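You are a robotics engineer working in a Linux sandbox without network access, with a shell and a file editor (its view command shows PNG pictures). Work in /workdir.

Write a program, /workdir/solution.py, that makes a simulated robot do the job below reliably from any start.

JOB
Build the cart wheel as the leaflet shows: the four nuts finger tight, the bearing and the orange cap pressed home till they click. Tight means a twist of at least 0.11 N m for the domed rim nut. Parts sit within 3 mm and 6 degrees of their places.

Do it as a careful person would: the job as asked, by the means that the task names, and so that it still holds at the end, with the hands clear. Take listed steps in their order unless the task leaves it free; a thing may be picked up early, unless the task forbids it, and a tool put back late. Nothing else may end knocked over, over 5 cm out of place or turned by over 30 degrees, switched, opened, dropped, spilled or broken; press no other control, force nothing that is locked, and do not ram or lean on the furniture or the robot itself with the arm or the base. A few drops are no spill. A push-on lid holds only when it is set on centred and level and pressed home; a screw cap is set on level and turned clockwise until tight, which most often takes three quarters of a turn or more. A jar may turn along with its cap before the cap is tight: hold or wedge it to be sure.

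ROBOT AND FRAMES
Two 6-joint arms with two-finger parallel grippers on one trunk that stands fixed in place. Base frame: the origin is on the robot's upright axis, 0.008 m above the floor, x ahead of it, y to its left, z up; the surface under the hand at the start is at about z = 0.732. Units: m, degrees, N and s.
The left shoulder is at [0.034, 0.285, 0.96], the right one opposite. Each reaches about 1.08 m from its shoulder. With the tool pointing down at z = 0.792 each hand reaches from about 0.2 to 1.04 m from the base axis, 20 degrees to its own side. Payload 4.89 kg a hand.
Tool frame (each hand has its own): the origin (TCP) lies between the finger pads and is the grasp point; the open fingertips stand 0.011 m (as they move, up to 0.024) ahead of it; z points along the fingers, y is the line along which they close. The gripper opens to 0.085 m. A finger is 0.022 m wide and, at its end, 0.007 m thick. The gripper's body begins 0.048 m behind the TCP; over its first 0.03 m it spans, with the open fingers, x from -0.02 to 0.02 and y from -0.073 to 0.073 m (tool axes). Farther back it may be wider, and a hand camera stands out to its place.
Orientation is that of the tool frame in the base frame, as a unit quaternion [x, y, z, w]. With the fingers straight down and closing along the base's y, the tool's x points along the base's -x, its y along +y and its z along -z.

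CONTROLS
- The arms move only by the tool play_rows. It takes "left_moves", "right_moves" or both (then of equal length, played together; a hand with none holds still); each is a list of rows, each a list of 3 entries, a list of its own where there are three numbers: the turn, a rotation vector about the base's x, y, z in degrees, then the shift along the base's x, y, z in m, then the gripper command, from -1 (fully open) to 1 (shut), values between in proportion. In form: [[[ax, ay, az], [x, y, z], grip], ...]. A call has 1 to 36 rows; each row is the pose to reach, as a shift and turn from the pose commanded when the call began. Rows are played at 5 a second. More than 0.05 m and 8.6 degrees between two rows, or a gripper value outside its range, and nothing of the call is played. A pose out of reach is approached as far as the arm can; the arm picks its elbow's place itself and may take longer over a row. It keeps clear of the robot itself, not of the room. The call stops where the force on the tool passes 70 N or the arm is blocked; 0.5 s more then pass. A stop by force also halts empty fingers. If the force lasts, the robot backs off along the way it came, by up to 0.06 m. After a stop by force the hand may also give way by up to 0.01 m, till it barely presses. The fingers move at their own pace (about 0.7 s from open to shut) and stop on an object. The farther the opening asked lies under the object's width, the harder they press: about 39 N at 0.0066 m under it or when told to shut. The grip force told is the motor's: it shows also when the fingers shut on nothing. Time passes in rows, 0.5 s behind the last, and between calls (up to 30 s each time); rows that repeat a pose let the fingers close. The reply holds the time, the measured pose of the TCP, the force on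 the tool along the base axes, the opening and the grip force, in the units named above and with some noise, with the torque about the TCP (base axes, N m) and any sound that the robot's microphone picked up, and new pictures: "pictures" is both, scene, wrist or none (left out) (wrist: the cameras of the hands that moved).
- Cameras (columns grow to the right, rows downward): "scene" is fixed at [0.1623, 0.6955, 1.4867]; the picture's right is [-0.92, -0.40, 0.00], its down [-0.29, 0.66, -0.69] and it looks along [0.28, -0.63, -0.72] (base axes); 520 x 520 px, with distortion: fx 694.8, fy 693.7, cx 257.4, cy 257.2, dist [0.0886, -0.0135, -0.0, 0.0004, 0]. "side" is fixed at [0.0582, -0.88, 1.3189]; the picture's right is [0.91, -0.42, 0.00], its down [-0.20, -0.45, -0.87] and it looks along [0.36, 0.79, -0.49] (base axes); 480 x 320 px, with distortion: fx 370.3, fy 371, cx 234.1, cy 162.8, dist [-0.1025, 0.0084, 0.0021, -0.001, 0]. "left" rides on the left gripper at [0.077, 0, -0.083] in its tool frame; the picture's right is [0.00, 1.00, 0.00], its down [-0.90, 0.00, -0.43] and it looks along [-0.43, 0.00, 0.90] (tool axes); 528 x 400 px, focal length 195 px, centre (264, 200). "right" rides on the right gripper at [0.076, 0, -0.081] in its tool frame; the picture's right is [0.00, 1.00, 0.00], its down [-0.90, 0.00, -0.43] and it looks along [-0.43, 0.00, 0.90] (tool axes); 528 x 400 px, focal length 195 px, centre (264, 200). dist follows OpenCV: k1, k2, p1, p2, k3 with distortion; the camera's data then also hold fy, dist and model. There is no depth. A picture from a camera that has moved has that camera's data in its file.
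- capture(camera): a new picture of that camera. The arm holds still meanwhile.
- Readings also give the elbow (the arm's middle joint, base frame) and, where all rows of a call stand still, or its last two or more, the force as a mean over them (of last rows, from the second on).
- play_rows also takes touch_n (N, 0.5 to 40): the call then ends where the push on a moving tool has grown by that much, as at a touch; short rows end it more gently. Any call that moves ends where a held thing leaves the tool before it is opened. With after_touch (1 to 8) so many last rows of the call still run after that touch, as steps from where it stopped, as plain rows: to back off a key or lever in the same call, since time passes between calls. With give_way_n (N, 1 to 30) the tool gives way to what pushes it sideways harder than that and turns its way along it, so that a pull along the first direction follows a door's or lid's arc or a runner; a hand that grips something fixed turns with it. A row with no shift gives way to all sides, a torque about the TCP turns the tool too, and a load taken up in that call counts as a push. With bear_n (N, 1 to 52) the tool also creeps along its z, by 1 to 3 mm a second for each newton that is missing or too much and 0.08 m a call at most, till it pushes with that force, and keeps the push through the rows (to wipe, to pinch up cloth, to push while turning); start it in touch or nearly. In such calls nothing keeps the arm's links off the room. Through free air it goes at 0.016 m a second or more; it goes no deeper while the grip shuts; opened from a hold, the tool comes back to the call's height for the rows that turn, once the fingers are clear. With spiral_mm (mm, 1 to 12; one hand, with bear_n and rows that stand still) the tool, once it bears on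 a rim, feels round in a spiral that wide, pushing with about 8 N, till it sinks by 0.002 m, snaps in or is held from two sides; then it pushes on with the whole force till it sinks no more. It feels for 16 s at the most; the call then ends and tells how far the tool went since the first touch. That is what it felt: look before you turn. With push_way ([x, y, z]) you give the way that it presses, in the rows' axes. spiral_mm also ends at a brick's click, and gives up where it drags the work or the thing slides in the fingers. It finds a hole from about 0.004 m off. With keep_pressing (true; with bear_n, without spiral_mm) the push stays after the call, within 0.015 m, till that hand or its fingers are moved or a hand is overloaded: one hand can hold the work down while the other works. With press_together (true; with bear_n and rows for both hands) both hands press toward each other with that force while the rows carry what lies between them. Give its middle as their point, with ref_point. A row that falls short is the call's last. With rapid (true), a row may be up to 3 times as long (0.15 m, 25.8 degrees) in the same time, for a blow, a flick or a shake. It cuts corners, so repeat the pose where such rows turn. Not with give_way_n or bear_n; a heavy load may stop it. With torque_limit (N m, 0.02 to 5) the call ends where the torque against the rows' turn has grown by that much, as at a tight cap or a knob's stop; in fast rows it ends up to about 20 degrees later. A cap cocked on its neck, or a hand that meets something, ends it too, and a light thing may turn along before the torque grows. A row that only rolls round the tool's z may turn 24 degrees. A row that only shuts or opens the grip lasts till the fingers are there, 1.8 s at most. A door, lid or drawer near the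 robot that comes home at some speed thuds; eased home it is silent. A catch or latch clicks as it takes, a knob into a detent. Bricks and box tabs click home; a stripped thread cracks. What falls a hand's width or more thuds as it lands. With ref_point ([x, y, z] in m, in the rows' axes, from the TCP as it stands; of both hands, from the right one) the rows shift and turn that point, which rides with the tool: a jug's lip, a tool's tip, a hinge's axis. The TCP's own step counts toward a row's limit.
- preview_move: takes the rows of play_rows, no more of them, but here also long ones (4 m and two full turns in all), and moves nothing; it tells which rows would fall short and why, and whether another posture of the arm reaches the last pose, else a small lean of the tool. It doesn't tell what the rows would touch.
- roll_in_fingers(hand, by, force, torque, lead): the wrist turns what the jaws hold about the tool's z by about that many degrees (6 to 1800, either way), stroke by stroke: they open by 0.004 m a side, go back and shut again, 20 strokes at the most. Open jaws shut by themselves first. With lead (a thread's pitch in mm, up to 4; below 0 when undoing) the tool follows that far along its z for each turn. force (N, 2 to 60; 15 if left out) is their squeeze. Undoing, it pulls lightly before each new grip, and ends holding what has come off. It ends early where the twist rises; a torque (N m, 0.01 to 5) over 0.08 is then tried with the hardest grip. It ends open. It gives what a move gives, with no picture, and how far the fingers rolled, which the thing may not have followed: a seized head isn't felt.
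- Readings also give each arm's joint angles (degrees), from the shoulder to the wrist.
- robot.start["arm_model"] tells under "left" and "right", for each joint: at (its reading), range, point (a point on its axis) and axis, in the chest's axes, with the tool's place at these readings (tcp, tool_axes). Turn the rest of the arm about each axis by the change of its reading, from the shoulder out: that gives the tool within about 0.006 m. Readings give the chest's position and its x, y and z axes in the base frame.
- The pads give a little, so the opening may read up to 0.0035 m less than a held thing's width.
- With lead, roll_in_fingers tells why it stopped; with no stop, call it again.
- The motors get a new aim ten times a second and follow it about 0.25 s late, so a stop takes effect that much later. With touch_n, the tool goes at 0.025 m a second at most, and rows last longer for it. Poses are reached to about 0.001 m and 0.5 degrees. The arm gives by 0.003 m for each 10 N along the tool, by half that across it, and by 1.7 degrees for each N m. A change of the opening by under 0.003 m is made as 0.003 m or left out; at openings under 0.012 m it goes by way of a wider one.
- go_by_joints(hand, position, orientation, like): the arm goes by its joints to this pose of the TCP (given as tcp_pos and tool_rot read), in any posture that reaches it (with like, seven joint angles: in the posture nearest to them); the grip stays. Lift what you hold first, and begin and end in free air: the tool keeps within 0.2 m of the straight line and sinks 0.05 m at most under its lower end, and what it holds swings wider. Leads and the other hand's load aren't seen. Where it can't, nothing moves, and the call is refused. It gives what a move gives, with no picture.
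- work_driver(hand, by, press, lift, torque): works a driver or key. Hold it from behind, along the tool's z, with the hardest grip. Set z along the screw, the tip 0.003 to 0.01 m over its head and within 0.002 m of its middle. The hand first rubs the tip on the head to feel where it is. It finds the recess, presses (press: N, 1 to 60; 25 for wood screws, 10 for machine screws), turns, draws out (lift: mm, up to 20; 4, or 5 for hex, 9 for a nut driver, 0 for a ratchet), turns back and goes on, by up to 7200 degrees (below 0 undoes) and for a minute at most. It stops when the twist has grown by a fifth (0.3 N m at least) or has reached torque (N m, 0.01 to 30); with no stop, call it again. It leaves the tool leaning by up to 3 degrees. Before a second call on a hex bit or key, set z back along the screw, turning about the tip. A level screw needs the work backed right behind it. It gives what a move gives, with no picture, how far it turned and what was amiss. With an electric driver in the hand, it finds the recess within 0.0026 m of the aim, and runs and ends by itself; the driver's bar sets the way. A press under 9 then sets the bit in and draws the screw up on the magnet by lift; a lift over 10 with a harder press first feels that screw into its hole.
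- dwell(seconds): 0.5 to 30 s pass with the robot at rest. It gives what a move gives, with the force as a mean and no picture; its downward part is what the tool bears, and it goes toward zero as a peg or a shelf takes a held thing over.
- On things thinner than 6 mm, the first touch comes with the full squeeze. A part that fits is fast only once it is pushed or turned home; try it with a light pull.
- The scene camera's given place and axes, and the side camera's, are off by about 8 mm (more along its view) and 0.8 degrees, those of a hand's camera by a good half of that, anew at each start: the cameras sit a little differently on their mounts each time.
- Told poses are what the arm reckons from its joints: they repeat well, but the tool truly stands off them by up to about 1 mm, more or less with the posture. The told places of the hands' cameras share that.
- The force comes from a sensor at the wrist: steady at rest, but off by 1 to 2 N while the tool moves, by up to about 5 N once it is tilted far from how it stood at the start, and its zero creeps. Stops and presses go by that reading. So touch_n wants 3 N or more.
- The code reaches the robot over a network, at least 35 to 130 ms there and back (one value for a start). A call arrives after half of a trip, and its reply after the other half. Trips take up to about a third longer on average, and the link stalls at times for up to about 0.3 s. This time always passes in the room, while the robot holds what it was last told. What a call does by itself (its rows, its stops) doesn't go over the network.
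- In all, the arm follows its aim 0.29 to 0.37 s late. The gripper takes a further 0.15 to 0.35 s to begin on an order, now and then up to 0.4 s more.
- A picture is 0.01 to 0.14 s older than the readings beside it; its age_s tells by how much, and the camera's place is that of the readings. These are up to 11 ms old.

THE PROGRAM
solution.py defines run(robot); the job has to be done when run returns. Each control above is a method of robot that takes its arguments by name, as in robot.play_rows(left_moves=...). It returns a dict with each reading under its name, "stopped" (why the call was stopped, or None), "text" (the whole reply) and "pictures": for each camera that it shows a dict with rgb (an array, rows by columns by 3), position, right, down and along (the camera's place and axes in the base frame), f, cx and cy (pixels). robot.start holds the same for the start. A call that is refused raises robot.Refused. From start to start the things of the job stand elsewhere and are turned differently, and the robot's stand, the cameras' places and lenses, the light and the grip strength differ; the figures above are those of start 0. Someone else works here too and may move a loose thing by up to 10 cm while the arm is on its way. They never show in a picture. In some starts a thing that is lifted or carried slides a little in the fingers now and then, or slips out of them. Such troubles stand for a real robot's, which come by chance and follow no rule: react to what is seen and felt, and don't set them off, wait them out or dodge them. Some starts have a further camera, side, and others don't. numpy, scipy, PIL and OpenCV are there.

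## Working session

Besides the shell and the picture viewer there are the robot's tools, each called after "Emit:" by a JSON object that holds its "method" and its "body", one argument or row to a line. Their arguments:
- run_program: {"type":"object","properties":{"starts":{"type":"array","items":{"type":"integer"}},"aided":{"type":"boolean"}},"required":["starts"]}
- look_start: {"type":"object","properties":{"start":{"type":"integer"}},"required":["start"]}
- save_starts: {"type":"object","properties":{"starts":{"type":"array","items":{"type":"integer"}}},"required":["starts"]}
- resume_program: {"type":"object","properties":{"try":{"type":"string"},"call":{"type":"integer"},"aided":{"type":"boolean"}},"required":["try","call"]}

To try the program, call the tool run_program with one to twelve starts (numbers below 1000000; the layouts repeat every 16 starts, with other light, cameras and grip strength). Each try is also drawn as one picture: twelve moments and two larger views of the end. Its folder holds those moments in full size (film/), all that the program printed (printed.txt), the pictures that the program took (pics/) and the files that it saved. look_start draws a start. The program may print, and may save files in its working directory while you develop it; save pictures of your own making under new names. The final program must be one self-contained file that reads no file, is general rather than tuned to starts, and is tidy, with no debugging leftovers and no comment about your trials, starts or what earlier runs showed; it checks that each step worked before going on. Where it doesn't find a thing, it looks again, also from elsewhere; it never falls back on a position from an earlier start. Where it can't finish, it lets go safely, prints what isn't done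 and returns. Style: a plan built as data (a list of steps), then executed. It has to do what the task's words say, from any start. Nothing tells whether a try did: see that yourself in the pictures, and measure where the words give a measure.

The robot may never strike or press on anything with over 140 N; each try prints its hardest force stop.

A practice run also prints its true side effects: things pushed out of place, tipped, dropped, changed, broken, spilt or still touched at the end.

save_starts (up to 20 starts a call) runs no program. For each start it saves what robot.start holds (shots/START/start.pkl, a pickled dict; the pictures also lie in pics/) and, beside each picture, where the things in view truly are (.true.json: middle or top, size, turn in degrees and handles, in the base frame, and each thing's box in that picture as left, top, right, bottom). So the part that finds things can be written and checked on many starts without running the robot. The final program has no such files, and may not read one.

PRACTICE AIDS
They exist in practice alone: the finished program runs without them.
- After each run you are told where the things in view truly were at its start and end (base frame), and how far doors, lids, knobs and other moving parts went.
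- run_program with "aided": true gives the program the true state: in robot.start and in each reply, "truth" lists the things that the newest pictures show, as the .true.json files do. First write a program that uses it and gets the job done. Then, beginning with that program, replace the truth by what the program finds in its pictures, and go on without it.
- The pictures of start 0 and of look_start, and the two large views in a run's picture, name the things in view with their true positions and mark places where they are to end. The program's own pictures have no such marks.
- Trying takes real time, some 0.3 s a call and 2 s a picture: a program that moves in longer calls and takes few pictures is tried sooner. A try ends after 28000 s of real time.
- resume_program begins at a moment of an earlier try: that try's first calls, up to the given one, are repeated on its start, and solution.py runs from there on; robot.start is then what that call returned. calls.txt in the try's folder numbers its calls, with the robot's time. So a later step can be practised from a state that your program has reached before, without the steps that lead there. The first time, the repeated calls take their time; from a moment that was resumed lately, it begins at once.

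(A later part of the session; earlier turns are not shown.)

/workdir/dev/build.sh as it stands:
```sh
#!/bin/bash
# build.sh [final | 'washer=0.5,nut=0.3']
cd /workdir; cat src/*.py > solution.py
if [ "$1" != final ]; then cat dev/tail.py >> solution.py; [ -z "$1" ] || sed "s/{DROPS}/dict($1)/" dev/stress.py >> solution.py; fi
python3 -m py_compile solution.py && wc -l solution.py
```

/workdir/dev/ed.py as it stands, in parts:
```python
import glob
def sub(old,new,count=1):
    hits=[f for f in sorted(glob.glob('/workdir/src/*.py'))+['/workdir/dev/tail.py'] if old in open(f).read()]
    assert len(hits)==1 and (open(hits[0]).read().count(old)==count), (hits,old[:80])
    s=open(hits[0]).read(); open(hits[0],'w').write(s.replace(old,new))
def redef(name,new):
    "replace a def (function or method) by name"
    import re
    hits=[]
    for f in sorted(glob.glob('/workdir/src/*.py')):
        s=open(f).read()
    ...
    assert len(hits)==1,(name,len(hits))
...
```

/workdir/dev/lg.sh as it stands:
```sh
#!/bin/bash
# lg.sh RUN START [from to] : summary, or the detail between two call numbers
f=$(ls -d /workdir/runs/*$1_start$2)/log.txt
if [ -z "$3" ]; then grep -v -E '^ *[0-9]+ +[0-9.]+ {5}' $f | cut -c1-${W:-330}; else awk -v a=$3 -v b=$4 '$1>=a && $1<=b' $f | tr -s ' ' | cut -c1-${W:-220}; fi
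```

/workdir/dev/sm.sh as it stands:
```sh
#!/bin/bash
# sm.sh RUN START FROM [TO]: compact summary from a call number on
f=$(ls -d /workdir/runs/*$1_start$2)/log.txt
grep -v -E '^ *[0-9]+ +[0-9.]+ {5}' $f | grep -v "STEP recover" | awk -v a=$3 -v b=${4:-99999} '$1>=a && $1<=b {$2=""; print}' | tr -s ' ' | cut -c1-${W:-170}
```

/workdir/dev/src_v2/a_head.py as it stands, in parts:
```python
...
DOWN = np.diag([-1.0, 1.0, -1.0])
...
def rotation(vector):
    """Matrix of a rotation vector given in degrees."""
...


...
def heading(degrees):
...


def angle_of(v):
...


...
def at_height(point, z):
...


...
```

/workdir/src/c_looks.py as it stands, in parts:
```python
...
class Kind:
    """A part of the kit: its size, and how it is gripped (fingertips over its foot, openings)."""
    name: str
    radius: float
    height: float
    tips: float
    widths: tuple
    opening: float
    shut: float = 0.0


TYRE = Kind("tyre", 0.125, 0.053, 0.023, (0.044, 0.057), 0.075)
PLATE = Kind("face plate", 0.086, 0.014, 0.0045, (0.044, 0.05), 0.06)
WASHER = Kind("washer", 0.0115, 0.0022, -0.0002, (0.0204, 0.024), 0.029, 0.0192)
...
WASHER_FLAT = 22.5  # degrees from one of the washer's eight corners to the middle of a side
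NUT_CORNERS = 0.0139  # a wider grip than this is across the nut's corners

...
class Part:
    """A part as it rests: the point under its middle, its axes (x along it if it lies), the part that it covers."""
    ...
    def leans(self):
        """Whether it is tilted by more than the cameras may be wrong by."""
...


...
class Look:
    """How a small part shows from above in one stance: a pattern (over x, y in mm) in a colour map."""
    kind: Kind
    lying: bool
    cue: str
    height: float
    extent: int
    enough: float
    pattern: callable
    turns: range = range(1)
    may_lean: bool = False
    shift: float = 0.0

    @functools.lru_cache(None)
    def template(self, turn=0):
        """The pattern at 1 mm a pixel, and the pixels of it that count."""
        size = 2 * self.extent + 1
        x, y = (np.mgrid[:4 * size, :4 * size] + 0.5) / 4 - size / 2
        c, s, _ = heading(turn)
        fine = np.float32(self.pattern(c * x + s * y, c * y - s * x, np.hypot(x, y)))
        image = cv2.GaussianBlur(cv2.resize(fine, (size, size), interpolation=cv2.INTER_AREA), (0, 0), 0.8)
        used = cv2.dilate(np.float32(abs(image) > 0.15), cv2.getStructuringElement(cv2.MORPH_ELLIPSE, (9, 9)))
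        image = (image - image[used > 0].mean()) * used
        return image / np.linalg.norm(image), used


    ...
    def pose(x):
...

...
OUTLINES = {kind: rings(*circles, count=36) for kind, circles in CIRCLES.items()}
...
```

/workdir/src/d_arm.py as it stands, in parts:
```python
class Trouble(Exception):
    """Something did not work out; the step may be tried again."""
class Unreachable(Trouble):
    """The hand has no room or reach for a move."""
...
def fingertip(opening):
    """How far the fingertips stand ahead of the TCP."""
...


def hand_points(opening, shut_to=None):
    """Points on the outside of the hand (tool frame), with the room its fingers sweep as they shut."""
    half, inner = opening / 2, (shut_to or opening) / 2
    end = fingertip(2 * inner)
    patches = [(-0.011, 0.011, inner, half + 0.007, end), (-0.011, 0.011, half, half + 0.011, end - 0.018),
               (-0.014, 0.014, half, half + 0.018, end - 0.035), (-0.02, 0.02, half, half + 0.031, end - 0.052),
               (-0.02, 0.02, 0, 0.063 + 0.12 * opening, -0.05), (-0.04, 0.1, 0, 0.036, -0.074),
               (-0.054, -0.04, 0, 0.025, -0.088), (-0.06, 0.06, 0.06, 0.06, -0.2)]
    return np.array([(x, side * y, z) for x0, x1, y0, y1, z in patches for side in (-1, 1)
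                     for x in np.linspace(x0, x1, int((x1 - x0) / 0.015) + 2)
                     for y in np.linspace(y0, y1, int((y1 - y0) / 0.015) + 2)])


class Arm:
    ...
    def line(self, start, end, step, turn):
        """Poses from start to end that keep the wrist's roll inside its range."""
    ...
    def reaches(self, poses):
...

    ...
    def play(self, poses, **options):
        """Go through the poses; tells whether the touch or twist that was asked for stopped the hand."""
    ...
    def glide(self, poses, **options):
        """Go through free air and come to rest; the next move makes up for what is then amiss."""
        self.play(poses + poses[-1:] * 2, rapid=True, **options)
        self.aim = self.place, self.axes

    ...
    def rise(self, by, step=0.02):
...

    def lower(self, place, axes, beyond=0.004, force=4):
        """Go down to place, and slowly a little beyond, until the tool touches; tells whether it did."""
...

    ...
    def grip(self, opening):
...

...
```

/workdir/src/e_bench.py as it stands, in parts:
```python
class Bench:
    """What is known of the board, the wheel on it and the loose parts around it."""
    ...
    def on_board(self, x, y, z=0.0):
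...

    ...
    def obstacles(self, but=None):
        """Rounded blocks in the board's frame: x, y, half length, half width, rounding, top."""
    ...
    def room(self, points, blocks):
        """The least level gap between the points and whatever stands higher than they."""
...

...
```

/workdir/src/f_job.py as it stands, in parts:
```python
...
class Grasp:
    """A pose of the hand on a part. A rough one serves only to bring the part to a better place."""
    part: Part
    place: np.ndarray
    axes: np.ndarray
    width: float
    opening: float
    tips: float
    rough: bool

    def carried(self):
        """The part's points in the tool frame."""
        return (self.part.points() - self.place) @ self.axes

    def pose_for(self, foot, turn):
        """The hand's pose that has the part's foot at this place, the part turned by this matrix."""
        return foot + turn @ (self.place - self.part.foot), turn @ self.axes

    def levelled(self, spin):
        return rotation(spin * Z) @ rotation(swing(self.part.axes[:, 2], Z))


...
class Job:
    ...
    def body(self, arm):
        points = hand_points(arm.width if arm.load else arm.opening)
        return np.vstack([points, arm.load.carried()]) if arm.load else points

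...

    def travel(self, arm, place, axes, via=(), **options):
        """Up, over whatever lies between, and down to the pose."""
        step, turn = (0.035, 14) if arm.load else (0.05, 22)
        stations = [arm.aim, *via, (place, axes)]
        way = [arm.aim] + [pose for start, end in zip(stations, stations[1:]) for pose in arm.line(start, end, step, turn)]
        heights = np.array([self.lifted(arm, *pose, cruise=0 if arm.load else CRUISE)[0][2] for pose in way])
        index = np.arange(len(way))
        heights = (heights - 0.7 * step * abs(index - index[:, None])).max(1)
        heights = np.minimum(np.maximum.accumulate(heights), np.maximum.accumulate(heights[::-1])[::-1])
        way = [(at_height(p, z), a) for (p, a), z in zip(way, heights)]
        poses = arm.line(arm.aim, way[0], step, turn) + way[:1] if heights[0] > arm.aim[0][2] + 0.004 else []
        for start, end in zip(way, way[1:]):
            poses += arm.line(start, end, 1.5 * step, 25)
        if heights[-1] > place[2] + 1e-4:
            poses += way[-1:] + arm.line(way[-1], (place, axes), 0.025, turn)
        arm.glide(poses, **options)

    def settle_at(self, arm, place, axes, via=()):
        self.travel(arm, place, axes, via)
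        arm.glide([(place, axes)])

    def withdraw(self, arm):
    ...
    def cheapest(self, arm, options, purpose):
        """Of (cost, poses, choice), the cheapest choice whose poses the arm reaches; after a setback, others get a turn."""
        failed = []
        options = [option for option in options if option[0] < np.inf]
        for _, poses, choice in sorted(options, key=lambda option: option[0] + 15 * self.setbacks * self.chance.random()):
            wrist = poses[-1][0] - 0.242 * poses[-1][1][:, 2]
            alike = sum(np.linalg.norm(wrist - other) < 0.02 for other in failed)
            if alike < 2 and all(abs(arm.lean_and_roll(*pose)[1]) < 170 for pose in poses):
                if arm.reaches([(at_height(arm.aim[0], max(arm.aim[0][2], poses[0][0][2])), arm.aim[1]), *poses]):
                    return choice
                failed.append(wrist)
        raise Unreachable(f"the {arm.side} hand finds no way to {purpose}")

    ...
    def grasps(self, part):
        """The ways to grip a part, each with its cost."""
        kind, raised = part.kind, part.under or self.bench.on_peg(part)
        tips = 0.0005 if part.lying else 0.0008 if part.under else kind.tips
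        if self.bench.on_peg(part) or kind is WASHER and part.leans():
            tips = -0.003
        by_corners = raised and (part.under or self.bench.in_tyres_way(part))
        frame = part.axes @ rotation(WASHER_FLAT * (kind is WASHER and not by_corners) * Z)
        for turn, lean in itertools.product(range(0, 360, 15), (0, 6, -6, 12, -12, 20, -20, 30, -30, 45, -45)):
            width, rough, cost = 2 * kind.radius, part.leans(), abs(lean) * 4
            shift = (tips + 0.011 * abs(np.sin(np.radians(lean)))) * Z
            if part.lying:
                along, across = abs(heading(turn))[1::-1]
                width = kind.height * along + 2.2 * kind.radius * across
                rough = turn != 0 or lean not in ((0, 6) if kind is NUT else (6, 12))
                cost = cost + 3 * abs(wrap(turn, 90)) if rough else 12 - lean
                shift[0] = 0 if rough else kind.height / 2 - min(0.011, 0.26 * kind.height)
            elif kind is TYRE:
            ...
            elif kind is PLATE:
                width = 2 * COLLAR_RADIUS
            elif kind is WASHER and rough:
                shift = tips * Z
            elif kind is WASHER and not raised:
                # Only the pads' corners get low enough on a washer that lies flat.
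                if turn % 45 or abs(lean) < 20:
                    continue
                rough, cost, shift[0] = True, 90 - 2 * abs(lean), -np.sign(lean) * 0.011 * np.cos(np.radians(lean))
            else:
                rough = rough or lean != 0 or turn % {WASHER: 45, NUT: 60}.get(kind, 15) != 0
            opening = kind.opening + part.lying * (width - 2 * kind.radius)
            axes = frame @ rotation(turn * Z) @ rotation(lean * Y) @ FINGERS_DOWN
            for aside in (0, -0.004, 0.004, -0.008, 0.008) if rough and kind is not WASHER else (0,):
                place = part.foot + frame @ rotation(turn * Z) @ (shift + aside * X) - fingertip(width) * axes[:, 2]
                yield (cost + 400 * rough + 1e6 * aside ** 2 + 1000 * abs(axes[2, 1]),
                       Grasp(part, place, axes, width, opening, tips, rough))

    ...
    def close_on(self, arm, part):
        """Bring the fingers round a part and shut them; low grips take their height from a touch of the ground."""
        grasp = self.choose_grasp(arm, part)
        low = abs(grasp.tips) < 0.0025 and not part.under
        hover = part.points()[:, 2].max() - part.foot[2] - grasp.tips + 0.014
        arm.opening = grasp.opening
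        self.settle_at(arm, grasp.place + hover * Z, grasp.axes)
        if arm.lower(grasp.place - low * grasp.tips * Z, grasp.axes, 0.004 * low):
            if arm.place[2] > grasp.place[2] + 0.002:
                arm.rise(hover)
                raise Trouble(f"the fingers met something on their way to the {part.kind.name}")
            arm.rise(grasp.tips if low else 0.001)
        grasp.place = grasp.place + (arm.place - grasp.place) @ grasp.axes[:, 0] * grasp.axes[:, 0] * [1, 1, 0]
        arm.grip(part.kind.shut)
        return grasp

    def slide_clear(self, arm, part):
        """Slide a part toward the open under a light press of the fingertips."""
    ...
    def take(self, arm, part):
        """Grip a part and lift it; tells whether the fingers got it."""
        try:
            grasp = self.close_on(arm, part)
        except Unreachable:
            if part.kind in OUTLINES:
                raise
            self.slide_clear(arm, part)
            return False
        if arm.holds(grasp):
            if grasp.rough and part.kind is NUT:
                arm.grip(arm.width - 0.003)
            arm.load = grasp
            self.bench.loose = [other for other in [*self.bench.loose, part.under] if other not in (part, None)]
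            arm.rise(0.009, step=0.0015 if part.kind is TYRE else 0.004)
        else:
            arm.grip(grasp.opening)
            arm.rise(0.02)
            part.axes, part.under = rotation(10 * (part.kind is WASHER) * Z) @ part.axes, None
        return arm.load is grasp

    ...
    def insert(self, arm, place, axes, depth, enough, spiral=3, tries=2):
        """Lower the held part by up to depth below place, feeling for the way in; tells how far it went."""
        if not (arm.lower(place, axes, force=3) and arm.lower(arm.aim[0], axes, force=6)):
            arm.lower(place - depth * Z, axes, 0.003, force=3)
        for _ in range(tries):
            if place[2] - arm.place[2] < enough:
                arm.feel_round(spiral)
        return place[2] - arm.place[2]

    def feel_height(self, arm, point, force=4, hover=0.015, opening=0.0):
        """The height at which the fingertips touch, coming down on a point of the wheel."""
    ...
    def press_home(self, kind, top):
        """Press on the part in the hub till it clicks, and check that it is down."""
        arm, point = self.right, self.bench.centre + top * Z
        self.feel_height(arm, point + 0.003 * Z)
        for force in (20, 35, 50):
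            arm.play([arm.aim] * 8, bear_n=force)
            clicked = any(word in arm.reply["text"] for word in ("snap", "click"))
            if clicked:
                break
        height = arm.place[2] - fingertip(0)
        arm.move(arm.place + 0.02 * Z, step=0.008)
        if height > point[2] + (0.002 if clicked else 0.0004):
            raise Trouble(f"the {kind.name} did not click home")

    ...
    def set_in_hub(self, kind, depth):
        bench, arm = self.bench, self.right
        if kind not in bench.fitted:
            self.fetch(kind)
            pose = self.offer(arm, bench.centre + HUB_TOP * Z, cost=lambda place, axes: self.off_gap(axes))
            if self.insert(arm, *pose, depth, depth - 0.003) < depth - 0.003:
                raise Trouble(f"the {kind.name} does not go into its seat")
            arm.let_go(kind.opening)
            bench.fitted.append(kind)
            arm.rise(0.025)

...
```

```bash
cd /workdir/dev && cat > e5.py <<'E'
from ed import *
sub('''    def travel(self, arm, place, axes, via=(), **options):
        """Up, over whatever lies between, and down to the pose."""''','''    def route(self, arm, place, axes, via=()):
        """The way up, over whatever lies between, and down to the pose."""''')
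sub('''        arm.glide(poses, **options)

    def settle_at(self, arm, place, axes, via=()):
        self.travel(arm, place, axes, via)
        arm.glide([(place, axes)])
''','''        return poses

    def travel(self, arm, place, axes, via=(), **options):
        arm.glide(self.route(arm, place, axes, via), **options)
''')
sub('self.settle_at(','self.travel(',4)
sub('''                if arm.reaches([(at_height(arm.aim[0], max(arm.aim[0][2], poses[0][0][2])), arm.aim[1]), *poses]):''',
'''                if arm.reaches(self.route(arm, *poses[0]) + poses[1:]):''')
sub('''    tips: float
    rough: bool
''','''    shut: float
    tips: float
    rough: bool
''')
sub('Grasp(part, place, axes, width, opening, tips, rough))','Grasp(part, place, axes, width, opening, shut, tips, rough))')
sub('width, rough, cost = 2 * kind.radius, part.leans(), abs(lean) * 4','width, shut, rough, cost = 2 * kind.radius, kind.shut, part.leans(), abs(lean) * 4')
sub('''                rough, cost, shift[0] = True, 90 - 2 * abs(lean), -np.sign(lean) * 0.011 * np.cos(np.radians(lean))
''','''                shut, rough, cost = WASHER_PINCH, True, 90 - 2 * abs(lean)
                shift[0] = -np.sign(lean) * 0.011 * np.cos(np.radians(lean))
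''')
sub('NUT_CORNERS = 0.0139','WASHER_PINCH = 0.0201  # a harder grip squeezes a flat washer out from under the pads\nNUT_CORNERS = 0.0139')
sub('''        arm.grip(part.kind.shut)
        return grasp''','''        arm.grip(grasp.shut)
        return grasp''')
sub('''        self.play(poses + poses[-1:] * 2, rapid=True, **options)
        self.aim = self.place, self.axes''','''        self.play(poses + poses[-1:] * 3, rapid=True, **options)
        self.aim = self.place, self.axes''')
E
python3 e5.py; ./build.sh washer=0.5
```

```text
1611 solution.py
```

Emit:
{"method": "run_program", "body": {
  "starts": [128,129,131,132],
  "aided": true
}}

```text
start 128: the program ran to its end; ended at 1330 s after 739 calls; force stops 0; side effects: none; picture: runs/037_start128/film.png
truly, at the start (base frame, m): flat-free tyre middle [0.442, 0.24, 0.777], turned 180.0 degrees; rim face plate middle [0.493, -0.259, 0.758], turned -68.0 degrees; bearing spacer tube middle [0.558, -0.4, 0.772], turned -3.0 degrees; rim washer middle [0.292, 0.085, 0.761], turned -88.0 degrees; rim washer middle [0.294, 0.023, 0.761], turned -88.0 degrees; rim washer middle [0.296, -0.039, 0.761], turned -88.0 degrees; rim washer middle [0.298, -0.101, 0.761], turned -88.0 degrees; wheel bearing middle [0.565, -0.452, 0.751], turned -81.0 degrees; hub dust cap middle [0.384, -0.435, 0.757], turned 38.0 degrees; domed rim nut middle [0.253, -0.152, 0.745], turned -94.0 degrees; domed rim nut middle [0.301, -0.39, 0.757], turned 109.0 degrees; domed rim nut middle [0.327, -0.178, 0.757], turned 1.0 degrees; domed rim nut middle [0.34, -0.358, 0.757], turned -19.0 degrees; cart wheel leaflet middle [0.771, -0.018, 0.872], turned -94.0 degrees; wheel rim middle [0.423, -0.016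, 0.789], turned -88.0 degrees; cart wheel kit board middle [0.423, -0.016, 0.755], turned -88.0 degrees
truly, at the end (base frame, m): flat-free tyre middle [0.423, -0.015, 0.78], turned 105.0 degrees; rim face plate middle [0.424, -0.015, 0.814], turned -89.0 degrees; bearing spacer tube middle [0.423, -0.015, 0.794], turned 28.0 degrees; rim washer middle [0.437, -0.057, 0.811], turned -71.0 degrees; rim washer middle [0.384, 0.022, 0.811], turned -82.0 degrees; rim washer middle [0.461, 0.023, 0.811], turned -95.0 degrees; rim washer middle [0.386, -0.055, 0.811], turned 13.0 degrees; wheel bearing middle [0.424, -0.015, 0.824], turned -91.0 degrees; hub dust cap middle [0.424, -0.015, 0.829], turned 68.0 degrees; domed rim nut middle [0.386, -0.055, 0.82], turned 5.0 degrees; domed rim nut middle [0.463, -0.052, 0.818], turned 151.0 degrees; domed rim nut middle [0.461, 0.024, 0.82], turned 3.0 degrees; domed rim nut middle [0.384, 0.022, 0.82], turned 9.0 degrees
The wheel is built.
195:washer slipped out of fingers; 235:washer slipped out of fingers; 326:washer slipped out of fingers; 340:fingers met something on their way; 352:fingers met something on their way; 364:fingers met something on their way; 698:bearing did not click home; 704:bearing did not click home; 710:bearing did not click home; 716:bearing did not click home;

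start 129: the program ran to its end; ended at 1966 s after 1240 calls; force stops 0; side effects: none; picture: runs/037_start129/film.png
truly, at the start (base frame, m): flat-free tyre middle [0.527, 0.362, 0.788], turned 14.0 degrees; rim face plate middle [0.603, -0.207, 0.768], turned -64.0 degrees; bearing spacer tube middle [0.434, -0.446, 0.76], turned 8.0 degrees; rim washer middle [0.38, 0.122, 0.771], turned -84.0 degrees; rim washer middle [0.386, 0.061, 0.771], turned -84.0 degrees; rim washer middle [0.392, -0.001, 0.771], turned -84.0 degrees; rim washer middle [0.398, -0.063, 0.771], turned -84.0 degrees; wheel bearing middle [0.665, -0.395, 0.762], turned 7.0 degrees; hub dust cap middle [0.512, -0.458, 0.756], turned 66.0 degrees; domed rim nut middle [0.377, -0.324, 0.756], turned 100.0 degrees; domed rim nut middle [0.401, -0.218, 0.768], turned 78.0 degrees; domed rim nut middle [0.453, -0.098, 0.768], turned -13.0 degrees; domed rim nut middle [0.41, -0.373, 0.768], turned 138.0 degrees; wheel rim middle [0.518, 0.03, 0.799], turned -84.0 degrees; cart wheel leaflet middle [0.825, 0.156, 0.882], turned -83.0 degrees; cart wheel kit board middle [0.518, 0.03, 0.765], turned -84.0 degrees
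truly, at the end (base frame, m): flat-free tyre middle [0.518, 0.031, 0.791], turned -76.0 degrees; rim face plate middle [0.518, 0.03, 0.824], turned 6.0 degrees; bearing spacer tube middle [0.518, 0.03, 0.805], turned 29.0 degrees; rim washer middle [0.552, 0.073, 0.821], turned 76.0 degrees; rim washer middle [0.423, 0.138, 0.772], turned -137.0 degrees; rim washer middle [0.395, -0.014, 0.772], turned 64.0 degrees; rim washer middle [0.476, 0.065, 0.821], turned -143.0 degrees; wheel bearing middle [0.518, 0.03, 0.833], turned 20.0 degrees; hub dust cap middle [0.518, 0.03, 0.838], turned 96.0 degrees; domed rim nut middle [0.476, 0.065, 0.831], turned 6.0 degrees; domed rim nut middle [0.484, -0.011, 0.829], turned 158.0 degrees; domed rim nut middle [0.56, -0.004, 0.829], turned 138.0 degrees
The wheel is built.
86:washer slipped out of fingers; 202:face plate slipped out of fingers; 287:face plate slipped out of fingers; 380:washer slipped out of fingers; 472:washer slipped out of fingers; 526:right hand finds no way to get at ; 534:right hand finds no way to get at ; 542:right hand finds no way to get at ; 550:right hand finds no way to get at ; 554:right hand finds no way to get at ; 562:right hand finds no way to get at ; 751:no washer is to be seen; 850:no washer is to be seen;

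start 131: the program ran to its end; ended at 2215 s after 1585 calls; force stops 0; side effects: none; picture: runs/037_start131/film.png
truly, at the start (base frame, m): flat-free tyre middle [0.718, 0.361, 0.771], turned -125.0 degrees; rim face plate middle [0.843, -0.207, 0.752], turned -64.0 degrees; bearing spacer tube middle [0.896, -0.357, 0.766], turned 171.0 degrees; rim washer middle [0.619, 0.123, 0.755], turned -84.0 degrees; rim washer middle [0.625, 0.061, 0.755], turned -84.0 degrees; rim washer middle [0.632, 0.0, 0.755], turned -84.0 degrees; rim washer middle [0.638, -0.062, 0.755], turned -84.0 degrees; wheel bearing middle [0.926, -0.442, 0.74], turned -141.0 degrees; hub dust cap middle [0.719, -0.486, 0.739], turned 11.0 degrees; domed rim nut middle [0.589, -0.112, 0.74], turned -145.0 degrees; domed rim nut middle [0.858, -0.439, 0.74], turned -41.0 degrees; domed rim nut middle [0.699, -0.089, 0.752], turned -173.0 degrees; domed rim nut middle [0.674, -0.368, 0.752], turned -83.0 degrees; wheel rim middle [0.757, 0.031, 0.783], turned -84.0 degrees
truly, at the end (base frame, m): flat-free tyre middle [0.757, 0.032, 0.774], turned 145.0 degrees; rim face plate middle [0.758, 0.032, 0.808], turned -84.0 degrees; bearing spacer tube middle [0.758, 0.032, 0.788], turned 179.0 degrees; rim washer middle [0.792, 0.074, 0.805], turned -149.0 degrees; rim washer middle [0.716, 0.066, 0.805], turned -59.0 degrees; rim washer middle [0.652, -0.054, 0.751], turned 9.0 degrees; rim washer middle [0.724, -0.01, 0.805], turned -55.0 degrees; wheel bearing middle [0.758, 0.032, 0.817], turned -128.0 degrees; hub dust cap middle [0.758, 0.032, 0.822], turned 151.0 degrees; domed rim nut middle [0.724, -0.01, 0.815], turned 108.0 degrees; domed rim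 nut middle [0.8, -0.002, 0.813], turned -154.0 degrees; domed rim nut middle [0.792, 0.074, 0.815], turned -5.0 degrees; domed rim nut middle [0.716, 0.066, 0.815], turned -1.0 degrees
The wheel is built.
74:washer slipped out of fingers; 213:right hand finds no way to get at ; 308:right hand finds no way to get at ; 397:washer slipped out of fingers; 625:no washer is to be seen; 781:no washer is to be seen; 958:no washer is to be seen; 1129:no washer is to be seen; 1436:spacer tube slipped out of fingers; 1478:bearing did not click home; 1484:bearing did not click home; 1490:bearing did not click home; 1496:bearing did not click home; 1511:cap does not go into its seat; 1532:cap does not go into its seat; 1554:cap does not go into its seat;

start 132: the program ran to its end; ended at 640 s after 395 calls; force stops 0; side effects: none; picture: runs/037_start132/film.png
truly, at the start (base frame, m): flat-free tyre middle [0.553, 0.12, 0.782], turned 71.0 degrees; rim face plate middle [0.5, -0.388, 0.763], turned -77.0 degrees; bearing spacer tube middle [0.519, -0.607, 0.755], turned -4.0 degrees; rim washer middle [0.354, -0.018, 0.766], turned -97.0 degrees; rim washer middle [0.346, -0.079, 0.766], turned -97.0 degrees; rim washer middle [0.339, -0.141, 0.766], turned -97.0 degrees; rim washer middle [0.331, -0.202, 0.766], turned -97.0 degrees; wheel bearing middle [0.394, -0.568, 0.757], turned 93.0 degrees; hub dust cap middle [0.266, -0.49, 0.762], turned -130.0 degrees; domed rim nut middle [0.308, -0.261, 0.763], turned 87.0 degrees; domed rim nut middle [0.506, -0.536, 0.763], turned 126.0 degrees; domed rim nut middle [0.358, -0.247, 0.763], turned 100.0 degrees; domed rim nut middle [0.346, -0.415, 0.763], turned -137.0 degrees; wheel rim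 middle [0.468, -0.137, 0.794], turned -97.0 degrees; cart wheel kit board middle [0.468, -0.137, 0.76], turned -97.0 degrees; cart wheel leaflet middle [0.792, -0.233, 0.877], turned -101.0 degrees
truly, at the end (base frame, m): flat-free tyre middle [0.468, -0.137, 0.785], turned -33.0 degrees; rim face plate middle [0.469, -0.137, 0.819], turned -97.0 degrees; bearing spacer tube middle [0.519, -0.607, 0.755], turned -4.0 degrees; rim washer middle [0.353, -0.017, 0.768], turned -120.0 degrees; rim washer middle [0.486, -0.095, 0.816], turned -109.0 degrees; rim washer middle [0.331, -0.202, 0.766], turned -97.0 degrees; wheel bearing middle [0.394, -0.568, 0.757], turned 93.0 degrees; hub dust cap middle [0.266, -0.49, 0.762], turned -130.0 degrees; domed rim nut middle [0.308, -0.261, 0.763], turned 87.0 degrees; domed rim nut middle [0.506, -0.536, 0.763], turned 126.0 degrees; domed rim nut middle [0.371, 0.055, 0.763], turned 66.0 degrees; domed rim nut middle [0.346, -0.415, 0.763], turned -137.0 degrees
Not done: put on washer 3; put on washer 4; measure the studs; screw on nut 1; screw on nut 2; screw on nut 3; screw on nut 4; measure the hub; put in the spacer tube; press in the bearing; press on the cap; take the hands clear
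263:washer slipped out of fingers; 277:fingers met something on their way; 289:fingers met something on their way; 301:fingers met something on their way; 309:fingers met something on their way; 321:fingers met something on their way; 333:fingers met something on their way; 345:fingers met something on their way; 353:fingers met something on their way; 365:fingers met something on their way; 377:fingers met something on their way; 389:fingers met something on their way;
```

```bash
cd /workdir; F(){ W=140 dev/sm.sh 037 $1 $2 $3 | grep -v -E "STEP|feel_h|find_big|calib|measure|survey|inspect *$" | sed 's/<nut[^>]*>//g' | cut -c1-120; }; F 128 327 352 | head -8; W=130 dev/lg.sh 037 128 339 339; W=150 dev/lg.sh 037 128 689 698 | cut -c1-130; echo; F 132 264 290 | head -5; W=130 dev/lg.sh 037 132 275 276; echo; F 129 86 150 | head -14; echo; F 129 473 526 | tail -5; echo; F 131 74 130 | head -12
```

```text
336 inspect <washer [ 13. -42. 59.] lean=0 s=0.95 err=[-0.2 -0.3 -0.4] dyaw=71 tilt=0>
337 choose_grasp rough=True lean=45 roll=105 open=29
340 TROUBLE fit_washer the fingers met something on their way to the washer
348 inspect <washer [ 13. -42. 59.] lean=0 s=0.98 err=[-0.2 -0.1 -0.4] dyaw=71 tilt=0>
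349 choose_grasp rough=True lean=45 roll=-75 open=29
352 TROUBLE fit_washer the fingers met something on their way to the washer
 339 530.2 play<lower r 9 [ 15.6 -49.4 87.5] F [ 1. -0. 3.] Tz=0.06 w=29.7/0 the force on the tool changed by as much 
 689 1227.1 play<lower r 7 [ 1.1 -0.7 103.2] F [-0. 0. -0.] Tz=0.0 w=39.6/43 held[-0.8 0.2 -0.1] tilt=2 the force on the tool chan
 690 1228.8 play<lower r 3 [ 0.3 0.4 101.6] F [ 1. -0. 0.] Tz=-0.01 w=39.6/43 held[-0.9 -0.2 -0.7] tilt=4 the force on the tool ch
 690 1228.8 insert 3.0 of 6.0
 691 1230.0 play<grip r 1 [ 1.1 -0.8 101.3] F [ 1. -0. 0.] Tz=-0.01 w=50.5/0 
 692 1231.2 play<move r 2 [ 1.1 -0.9 126.2] F [-0. 1. 0.] Tz=-0.01 w=50.5/0 
 693 1233.5 play<glide r 8 [ 1.1 -0.9 119.5] F [ 0. 1. -0.] Tz=-0.01 w=0.0/35 
 694 1235.2 play<lower r 11 [ 1.3 -0.6 109.6] F [0. 1. 1.] Tz=-0.02 w=0.0/35 the force on the tool changed by as much 
 694 1235.2 feel_height 85.4
 695 1237.5 play<press_home r 8 [ 1.3 -0.6 108.7] F [-1. -2. 19.] Tz=0.01 w=0.0/35 
 696 1239.8 play<press_home r 8 [ 1.4 -0.5 108.4] F [-3. -4. 34.] Tz=0.03 w=0.0/33 
 697 1242.2 play<press_home r 8 [ 1.5 -0.4 108.2] F [-5. -6. 49.] Tz=0.05 w=0.0/33 
 698 1244.1 play<move r 6 [ 0.7 -0.5 130.4] F [ 1. 1. -0.] Tz=-0.03 w=0.0/35 
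 698 1244.1 TROUBLE fit_bearing the bearing did not click home
 698 1244.1 STEP fit_bearing

273 inspect <washer [13. 44. 59.] lean=0 s=0.96 err=[-0.9 -0.4 -0.3] dyaw=109 tilt=0>
274 choose_grasp rough=True lean=45 roll=34 open=29
277 TROUBLE fit_washer the fingers met something on their way to the washer
285 inspect <washer [13. 43. 59.] lean=0 s=0.97 err=[-0.8 -0.8 -0.3] dyaw=109 tilt=0>
286 choose_grasp rough=True lean=45 roll=34 open=29
 275 460.1 play<glide r 10 [14.9 52.4 99.7] F [ 3. -2. -2.] Tz=-0.36 w=28.8/0 
 276 461.7 play<lower r 9 [15.2 52.4 89.4] F [ 2. -1. -1.] Tz=-0.31 w=28.8/0 the force on the tool changed by as much 

86 DROP washer 1 of 9
86 TROUBLE clear_tyre_seat the washer slipped out of the fingers
92 inspect <washer [-128. -81. 9.] lean=0 s=0.88 err=[0.3 0.3 1. ] dyaw=90 tilt=0>
96 inspect <washer [-127. -19. 9.] lean=0 s=0.89 err=[0.5 0.3 1. ] dyaw=85 tilt=0>
104 inspect <washer [-128. 105. 9.] lean=0 s=0.93 err=[0.3 0.7 1. ] dyaw=67 tilt=0>
108 inspect <washer [-126. -19. 9.] lean=0 s=0.88 err=[0.7 0.2 1. ] dyaw=85 tilt=0>
109 choose_grasp rough=False lean=0 roll=53 open=29
113 take True 22.8
122 inspect <washer [-127. -82. 9.] lean=0 s=0.85 err=[0.9 0.1 1. ] dyaw=112 tilt=0>
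126 inspect 
127 choose_grasp rough=False lean=0 roll=57 open=24
132 take True 15.3
141 inspect 

489 choose_grasp rough=False lean=0 roll=-3 open=29
493 take True 21.1
498 insert 5.9 of 4.2
526 inspect <washer [-80. 107. 1.] lean=23 s=0.95 err=[-0.1 -0.1 2.4] dyaw=175 tilt=0>
526 TROUBLE fit_washer the right hand finds no way to get at the washer

74 DROP washer 2 of 9
74 TROUBLE clear_tyre_seat the washer slipped out of the fingers
80 inspect <washer [-128. -81. 9.] lean=0 s=0.96 err=[-0.3 0.1 -0.1] dyaw=90 tilt=0>
84 inspect <washer [-128. -19. 9.] lean=0 s=0.96 err=[-0.5 -0.2 -0.1] dyaw=90 tilt=0>
88 inspect <washer [-128. 75. 0.] lean=0 s=0.97 err=[-0.3 0.5 -0.1] dyaw=96 tilt=0>
92 inspect <washer [-128. 105. 9.] lean=0 s=0.96 err=[ 0.3 0.4 -0.1] dyaw=84 tilt=0> <washer [-128. 75. 0.] lean=0 s=0.9
96 inspect <washer [-128. -19. 9.] lean=0 s=0.96 err=[-0.2 -0.4 -0.1] dyaw=90 tilt=0>
97 choose_grasp rough=False lean=0 roll=-110 open=29
101 take True 22.7
110 inspect <washer [-128. -81. 9.] lean=0 s=0.96 err=[-0.1 0.4 -0.1] dyaw=67 tilt=0>
114 inspect 
115 choose_grasp rough=False lean=0 roll=-101 open=24
```

```bash
cd /workdir; for f in runs/0{30,31,32,37}_*/log.txt; do grep -E " F \[|DROP|TROUBLE" $f | grep -B2 "slipped" | grep -v "^--" | tr -s ' ' | sed 's/F \[.*//; s/^ //' | paste - - - | grep -v -E "DROP|feel_round|lower" | sed 's/TROUBLE [a-z_]* the//; s/slipped.*//; s/[a-z]*<[a-z]* r//g' | sed "s|^|$(basename $(dirname $f)) |"; done | cut -c1-150; echo; for s in 030_start112 031_start124 032_start123 037_start129 037_start131; do grep -A60 "STEP fit_bearing" runs/$s/log.txt | grep -E "insert|feel_height |press_home|feel_round|lower.*held" | head -9 | tr -s ' ' | sed -E 's/^ ?[0-9]+ [0-9.]+ //; s/ r [0-9]+ \[[^]]* ([0-9.]+) ?\] F.*tilt=([0-9]+).*/ \1 t\2/; s/ r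 [0-9]+ \[[^]]* ([0-9.]+) ?\] F \[[^]]* ([-0-9.]+)\].*\/[0-9]+ */ \1 F\2 /; s/play<//; s/<insert//' | cut -c1-40 | paste -s -d';'; done
```

```text
030_start126 141 224.6  3 [ 58.4 -242. 34.3] 	143 226.5  14 [ 26.5 -111.9 125.6] 	143 226.5  face plate 
031_start124 531 957.1  3 [ -73.2 -447. 50.8] 	533 958.8  20 [ -63.6 -389. 89.3] 	533 958.8  spacer tube 
031_start124 602 1065.8  3 [ 8.7 -484.8 25.1] 	604 1068.2  21 [ 4.9 -289.8 86.5] 	604 1068.2  bearing 
031_start124 624 1094.1  3 [ 5. -369.8 36.8] 	626 1096.3  17 [ 2.7 -200.1 92.5] 	626 1096.3  bearing 
031_start125 376 686.2  3 [-183.8 -356.3 23.7] 	378 688.2  12 [-157.2 -373.7 75.7] 	378 688.2  nut 
031_start126 147 236.1  3 [ 59.3 -240.7 34.2] 	149 238.5  15 [ 23.9 -96.2 124.5] 	149 238.5  face plate 
031_start127 544 937.1  3 [ 160.8 -465.7 25.8] 	546 939.2  21 [ 101.4 -293.8 83.8] 	546 939.2  bearing 
032_start126 261 390.0  3 [-87.3 70.9 88.3] 	263 393.3  16 [-134.4 105.8 63.6] 	263 393.3  washer 
032_start129 462 697.2  3 [-134. -237.6 34.5] 	464 699.1  29 [-130.9 -242. 40. ] 	464 699.1  nut 
037_start129 200 308.5  3 [ 62.1 -245.3 33.7] 	202 309.9  15 [ 50.9 -197.7 93.2] 	202 309.9  face plate 
037_start129 286 450.6  1 [ 6.3 -302.3 26.2] 	287 452.8  3 [ 6.2 -302.4 38.2] 	287 452.8  face plate 
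037_start131 1434 1894.6  3 [ 101.2 -399.5 62.6] 	1436 1896.6  17 [ 58.9 -231.9 94.8] 	1436 1896.6  spacer tube 

lower<put_down 29. t2;lower 102.6 t1;insert<set_in_hub 98.2 t2;insert 6.4 of 6.0;lower<feel_height 103.1 F0. the force on;feel_height 78.9;press_home<fit_bearing 102.7 F22. ;press_home<fit_bearing 101.8 F34. heard:;move<press_home 122.7 F-1. 
lower 103.1 t0;feel_round 98. t1;insert 6.6 of 6.0;lower<feel_height 103.2 F2. the force on;feel_height 79.0;press_home<fit_bearing 101.7 F19. heard:;move<press_home 121.4 F1. ;lower 98.1 t0;lower 97.8 t0
lower 101.4 t0;insert 3.2 of 6.0;feel_height 79.1;press_home 102.9 F20. ;press_home 101.7 F36. heard: snap ;lower 98.2 t0;insert 3.4 of 4.0;feel_height 83.8;press_home 106.8 F18. heard: snap 
lower 29. t1;lower 101.1 t0;lower 97.8 t1;insert 6.8 of 6.0;feel_height 79.1;press_home 101.9 F21. heard: snap ;lower 97.7 t0;lower 97.7 t0;insert 3.9 of 4.0
lower 103.7 t0;lower 102.6 t1;lower 101. t7;insert 3.6 of 6.0;feel_height 86.3;press_home 109.8 F20. ;press_home 109.5 F36. ;press_home 109.3 F51. ;feel_height 86.0
```

```bash
cd /workdir/dev && cat > e5.py <<'E'
from ed import *
sub('''        if not (arm.lower(place, axes, force=3) and arm.lower(arm.aim[0], axes, force=6)):
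''','''        if not arm.lower(place, axes, force=3):
''')
sub('''            if self.insert(arm, *pose, depth, depth - 0.003) < depth - 0.003:
                raise Trouble(f"the {kind.name} does not go into''','''            if self.insert(arm, *pose, depth, depth - 0.0018) < depth - 0.003:
                raise Trouble(f"the {kind.name} does not go into''')
sub('''        self.feel_height(arm, point + 0.003 * Z)
        for force''','''        height = self.feel_height(arm, point + 0.003 * Z)
        if abs(height - point[2] - 0.001) > 0.003:
            self.take_back(kind, height)
        for force''')
sub('''    # Steps
''','''    def take_back(self, kind, top):
        """Take out a part that sits askew in the hub, to put it in anew."""
        self.bench.fitted.remove(kind)
        self.take(self.right, Part(kind, at_height(self.bench.centre, top - kind.height), np.eye(3)))
        raise Trouble(f"the {kind.name} does not sit square in its seat")

    # Steps
''')
redef('hand_points','''
def hand_points(opening, shut_to=None):
    """Points on the outside of the hand (tool frame), with the room its fingers sweep as they shut."""
    half, inner = opening / 2, (shut_to or opening) / 2
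    end = fingertip(2 * inner)
    fingers = [(-0.011, 0.011, inner, half + 0.007 + 0.22 * back, end - back, 0.004) for back in (0, 0.006, 0.012, 0.018)]
    body = [(-0.014, 0.014, half, half + 0.018, end - 0.035, 0.008), (-0.02, 0.02, half, half + 0.031, end - 0.052, 0.015),
            (-0.02, 0.02, 0, 0.063 + 0.12 * opening, -0.05, 0.015), (-0.04, 0.1, 0, 0.036, -0.074, 0.015),
            (-0.054, -0.04, 0, 0.025, -0.088, 0.015), (-0.06, 0.06, 0.06, 0.06, -0.2, 0.015)]
    return np.array([(x, side * y, z) for x0, x1, y0, y1, z, gap in fingers + body for side in (-1, 1)
                     for x in np.linspace(x0, x1, int((x1 - x0) / gap) + 2)
                     for y in np.linspace(y0, y1, int((y1 - y0) / gap) + 2)])
''')
sub('def hand_points(','@functools.lru_cache(None)\ndef hand_points(')
sub('raise Trouble(f"the fingers met something','raise Unreachable(f"the fingers met something')
sub('''            if part.kind in OUTLINES:
                raise
''','''            if part.kind is not WASHER and not (self.setbacks % 2 and part.kind not in OUTLINES):
                raise
''')
sub("if rough and kind is not WASHER else (0,):","if rough and shut != WASHER_PINCH else (0,):")
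E
python3 e5.py; ./build.sh; python3 - <<'E'
import sys,time; sys.path.insert(0,'/workdir/dev')
from lib import *
j=Job.__new__(Job); b=j.bench=Bench(np.array([.5,0,.75])); b.fitted=[TYRE,PLATE]; b.pegs=[b.on_board(-.128,.105-.062*k) for k in range(4)]
def ch(arm,options,p): print(len(options),[((o[2][0]-b.centre)*1e3) for o in sorted(options,key=lambda o:o[0])[:1]]); raise Unreachable
j.cheapest=ch
for xyz,lean in (((-80,107,1),23),((-80,107,0),0),((-128,75,0),0),((13,44,58.8),0),((27,27,58.8),0),((-114,-70,0),0)):
    p=Part(WASHER,b.centre+np.array(xyz)/1e3,rotation(lean*X))
    t=time.time(); B=b.obstacles(); print(xyz,sum(b.room(g.place+hand_points(g.opening,g.width)@g.axes.T,B)>.001 for c,g in j.grasps(p)),round(time.time()-t,1),end=' ')
    try: j.slide_clear(None,p)
    except Unreachable: pass
E
```

```text
1596 solution.py
(-80, 107, 1) 0 0.4 4 [array([-80. , 119.8,  31.8])]
(-80, 107, 0) 0 0.0 12 [array([-86.4, 118.1,  26.4])]
(-128, 75, 0) 0 0.0 64 [array([-128. ,   75. ,   26.4])]
(13, 44, 58.8) 4 0.0 72 [array([13. , 44. , 85.2])]
(27, 27, 58.8) 8 0.0 28 [array([27. , 27. , 85.2])]
(-114, -70, 0) 0 0.0 0 []
```

```bash
cd /workdir/dev && cat > e5.py <<'E'
from ed import *
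redef('slide_clear','''
    def slide_clear(self, arm, part):
        """Slide a part toward the open under a light press of the fingertips."""
        bench, options = self.bench, []
        blocks, points = bench.obstacles(but=part), part.points()
        ways = 0.016 * heading(np.arange(0, 360, 15))
        way = max(ways, key=lambda way: sum(bench.room(points + k * way, blocks) for k in (0.25, 0.5, 1)))
        top, outward = at_height(part.foot, points[:, 2].max()), angle_of(part.foot - bench.centre)
        for turn, (lean, ahead) in itertools.product(range(0, 360, 15), ((0, 0), (0, 0.4), (0, 0.8), (15, 0.4), (30, 0.4))):
            axes = rotation(lean * heading(outward + 90)) @ rotation(turn * Z) @ DOWN
            hand = hand_points(0) @ axes.T
            place = top + ahead * way - hand[hand[:, 2] < hand[:, 2].min() + 0.0005].mean(0)
            room = min(bench.room(place + k * way + hand, blocks) for k in (0, 0.5, 1))
            if room > 0:
                options.append((lean + 50 * ahead - 1e4 * min(room, 0.005), [(place, axes)], (place, axes)))
        place, axes = self.cheapest(arm, options, f"get at the {part.kind.name}")
        arm.opening = 0
        self.travel(arm, place + 0.02 * Z, axes)
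        if arm.lower(place, axes):
            arm.play(arm.line(arm.aim, (arm.aim[0] + way, axes), 0.002, 8), bear_n=5)
        arm.rise(0.02)
        part.foot = part.foot + way
''')
E
python3 e5.py; ./build.sh; python3 - <<'E'
import sys,time; sys.path.insert(0,'/workdir/dev')
from lib import *
j=Job.__new__(Job); b=j.bench=Bench(np.array([.5,0,.75])); b.fitted=[TYRE,PLATE]; b.pegs=[b.on_board(-.128,.105-.062*k) for k in range(4)]
def ch(arm,options,p): print(len(options),end=' '); raise Unreachable
j.cheapest=ch
for xyz in ((-114,-70,0),(-130,12,0),(-122,-50,0),(-112,70,0),(0,-130,0)):
    try: j.slide_clear(None,Part(WASHER,b.centre+np.array(xyz)/1e3,np.eye(3)))
    except Unreachable: pass
E
```

```text
1598 solution.py
0 4 16 10 6 
```

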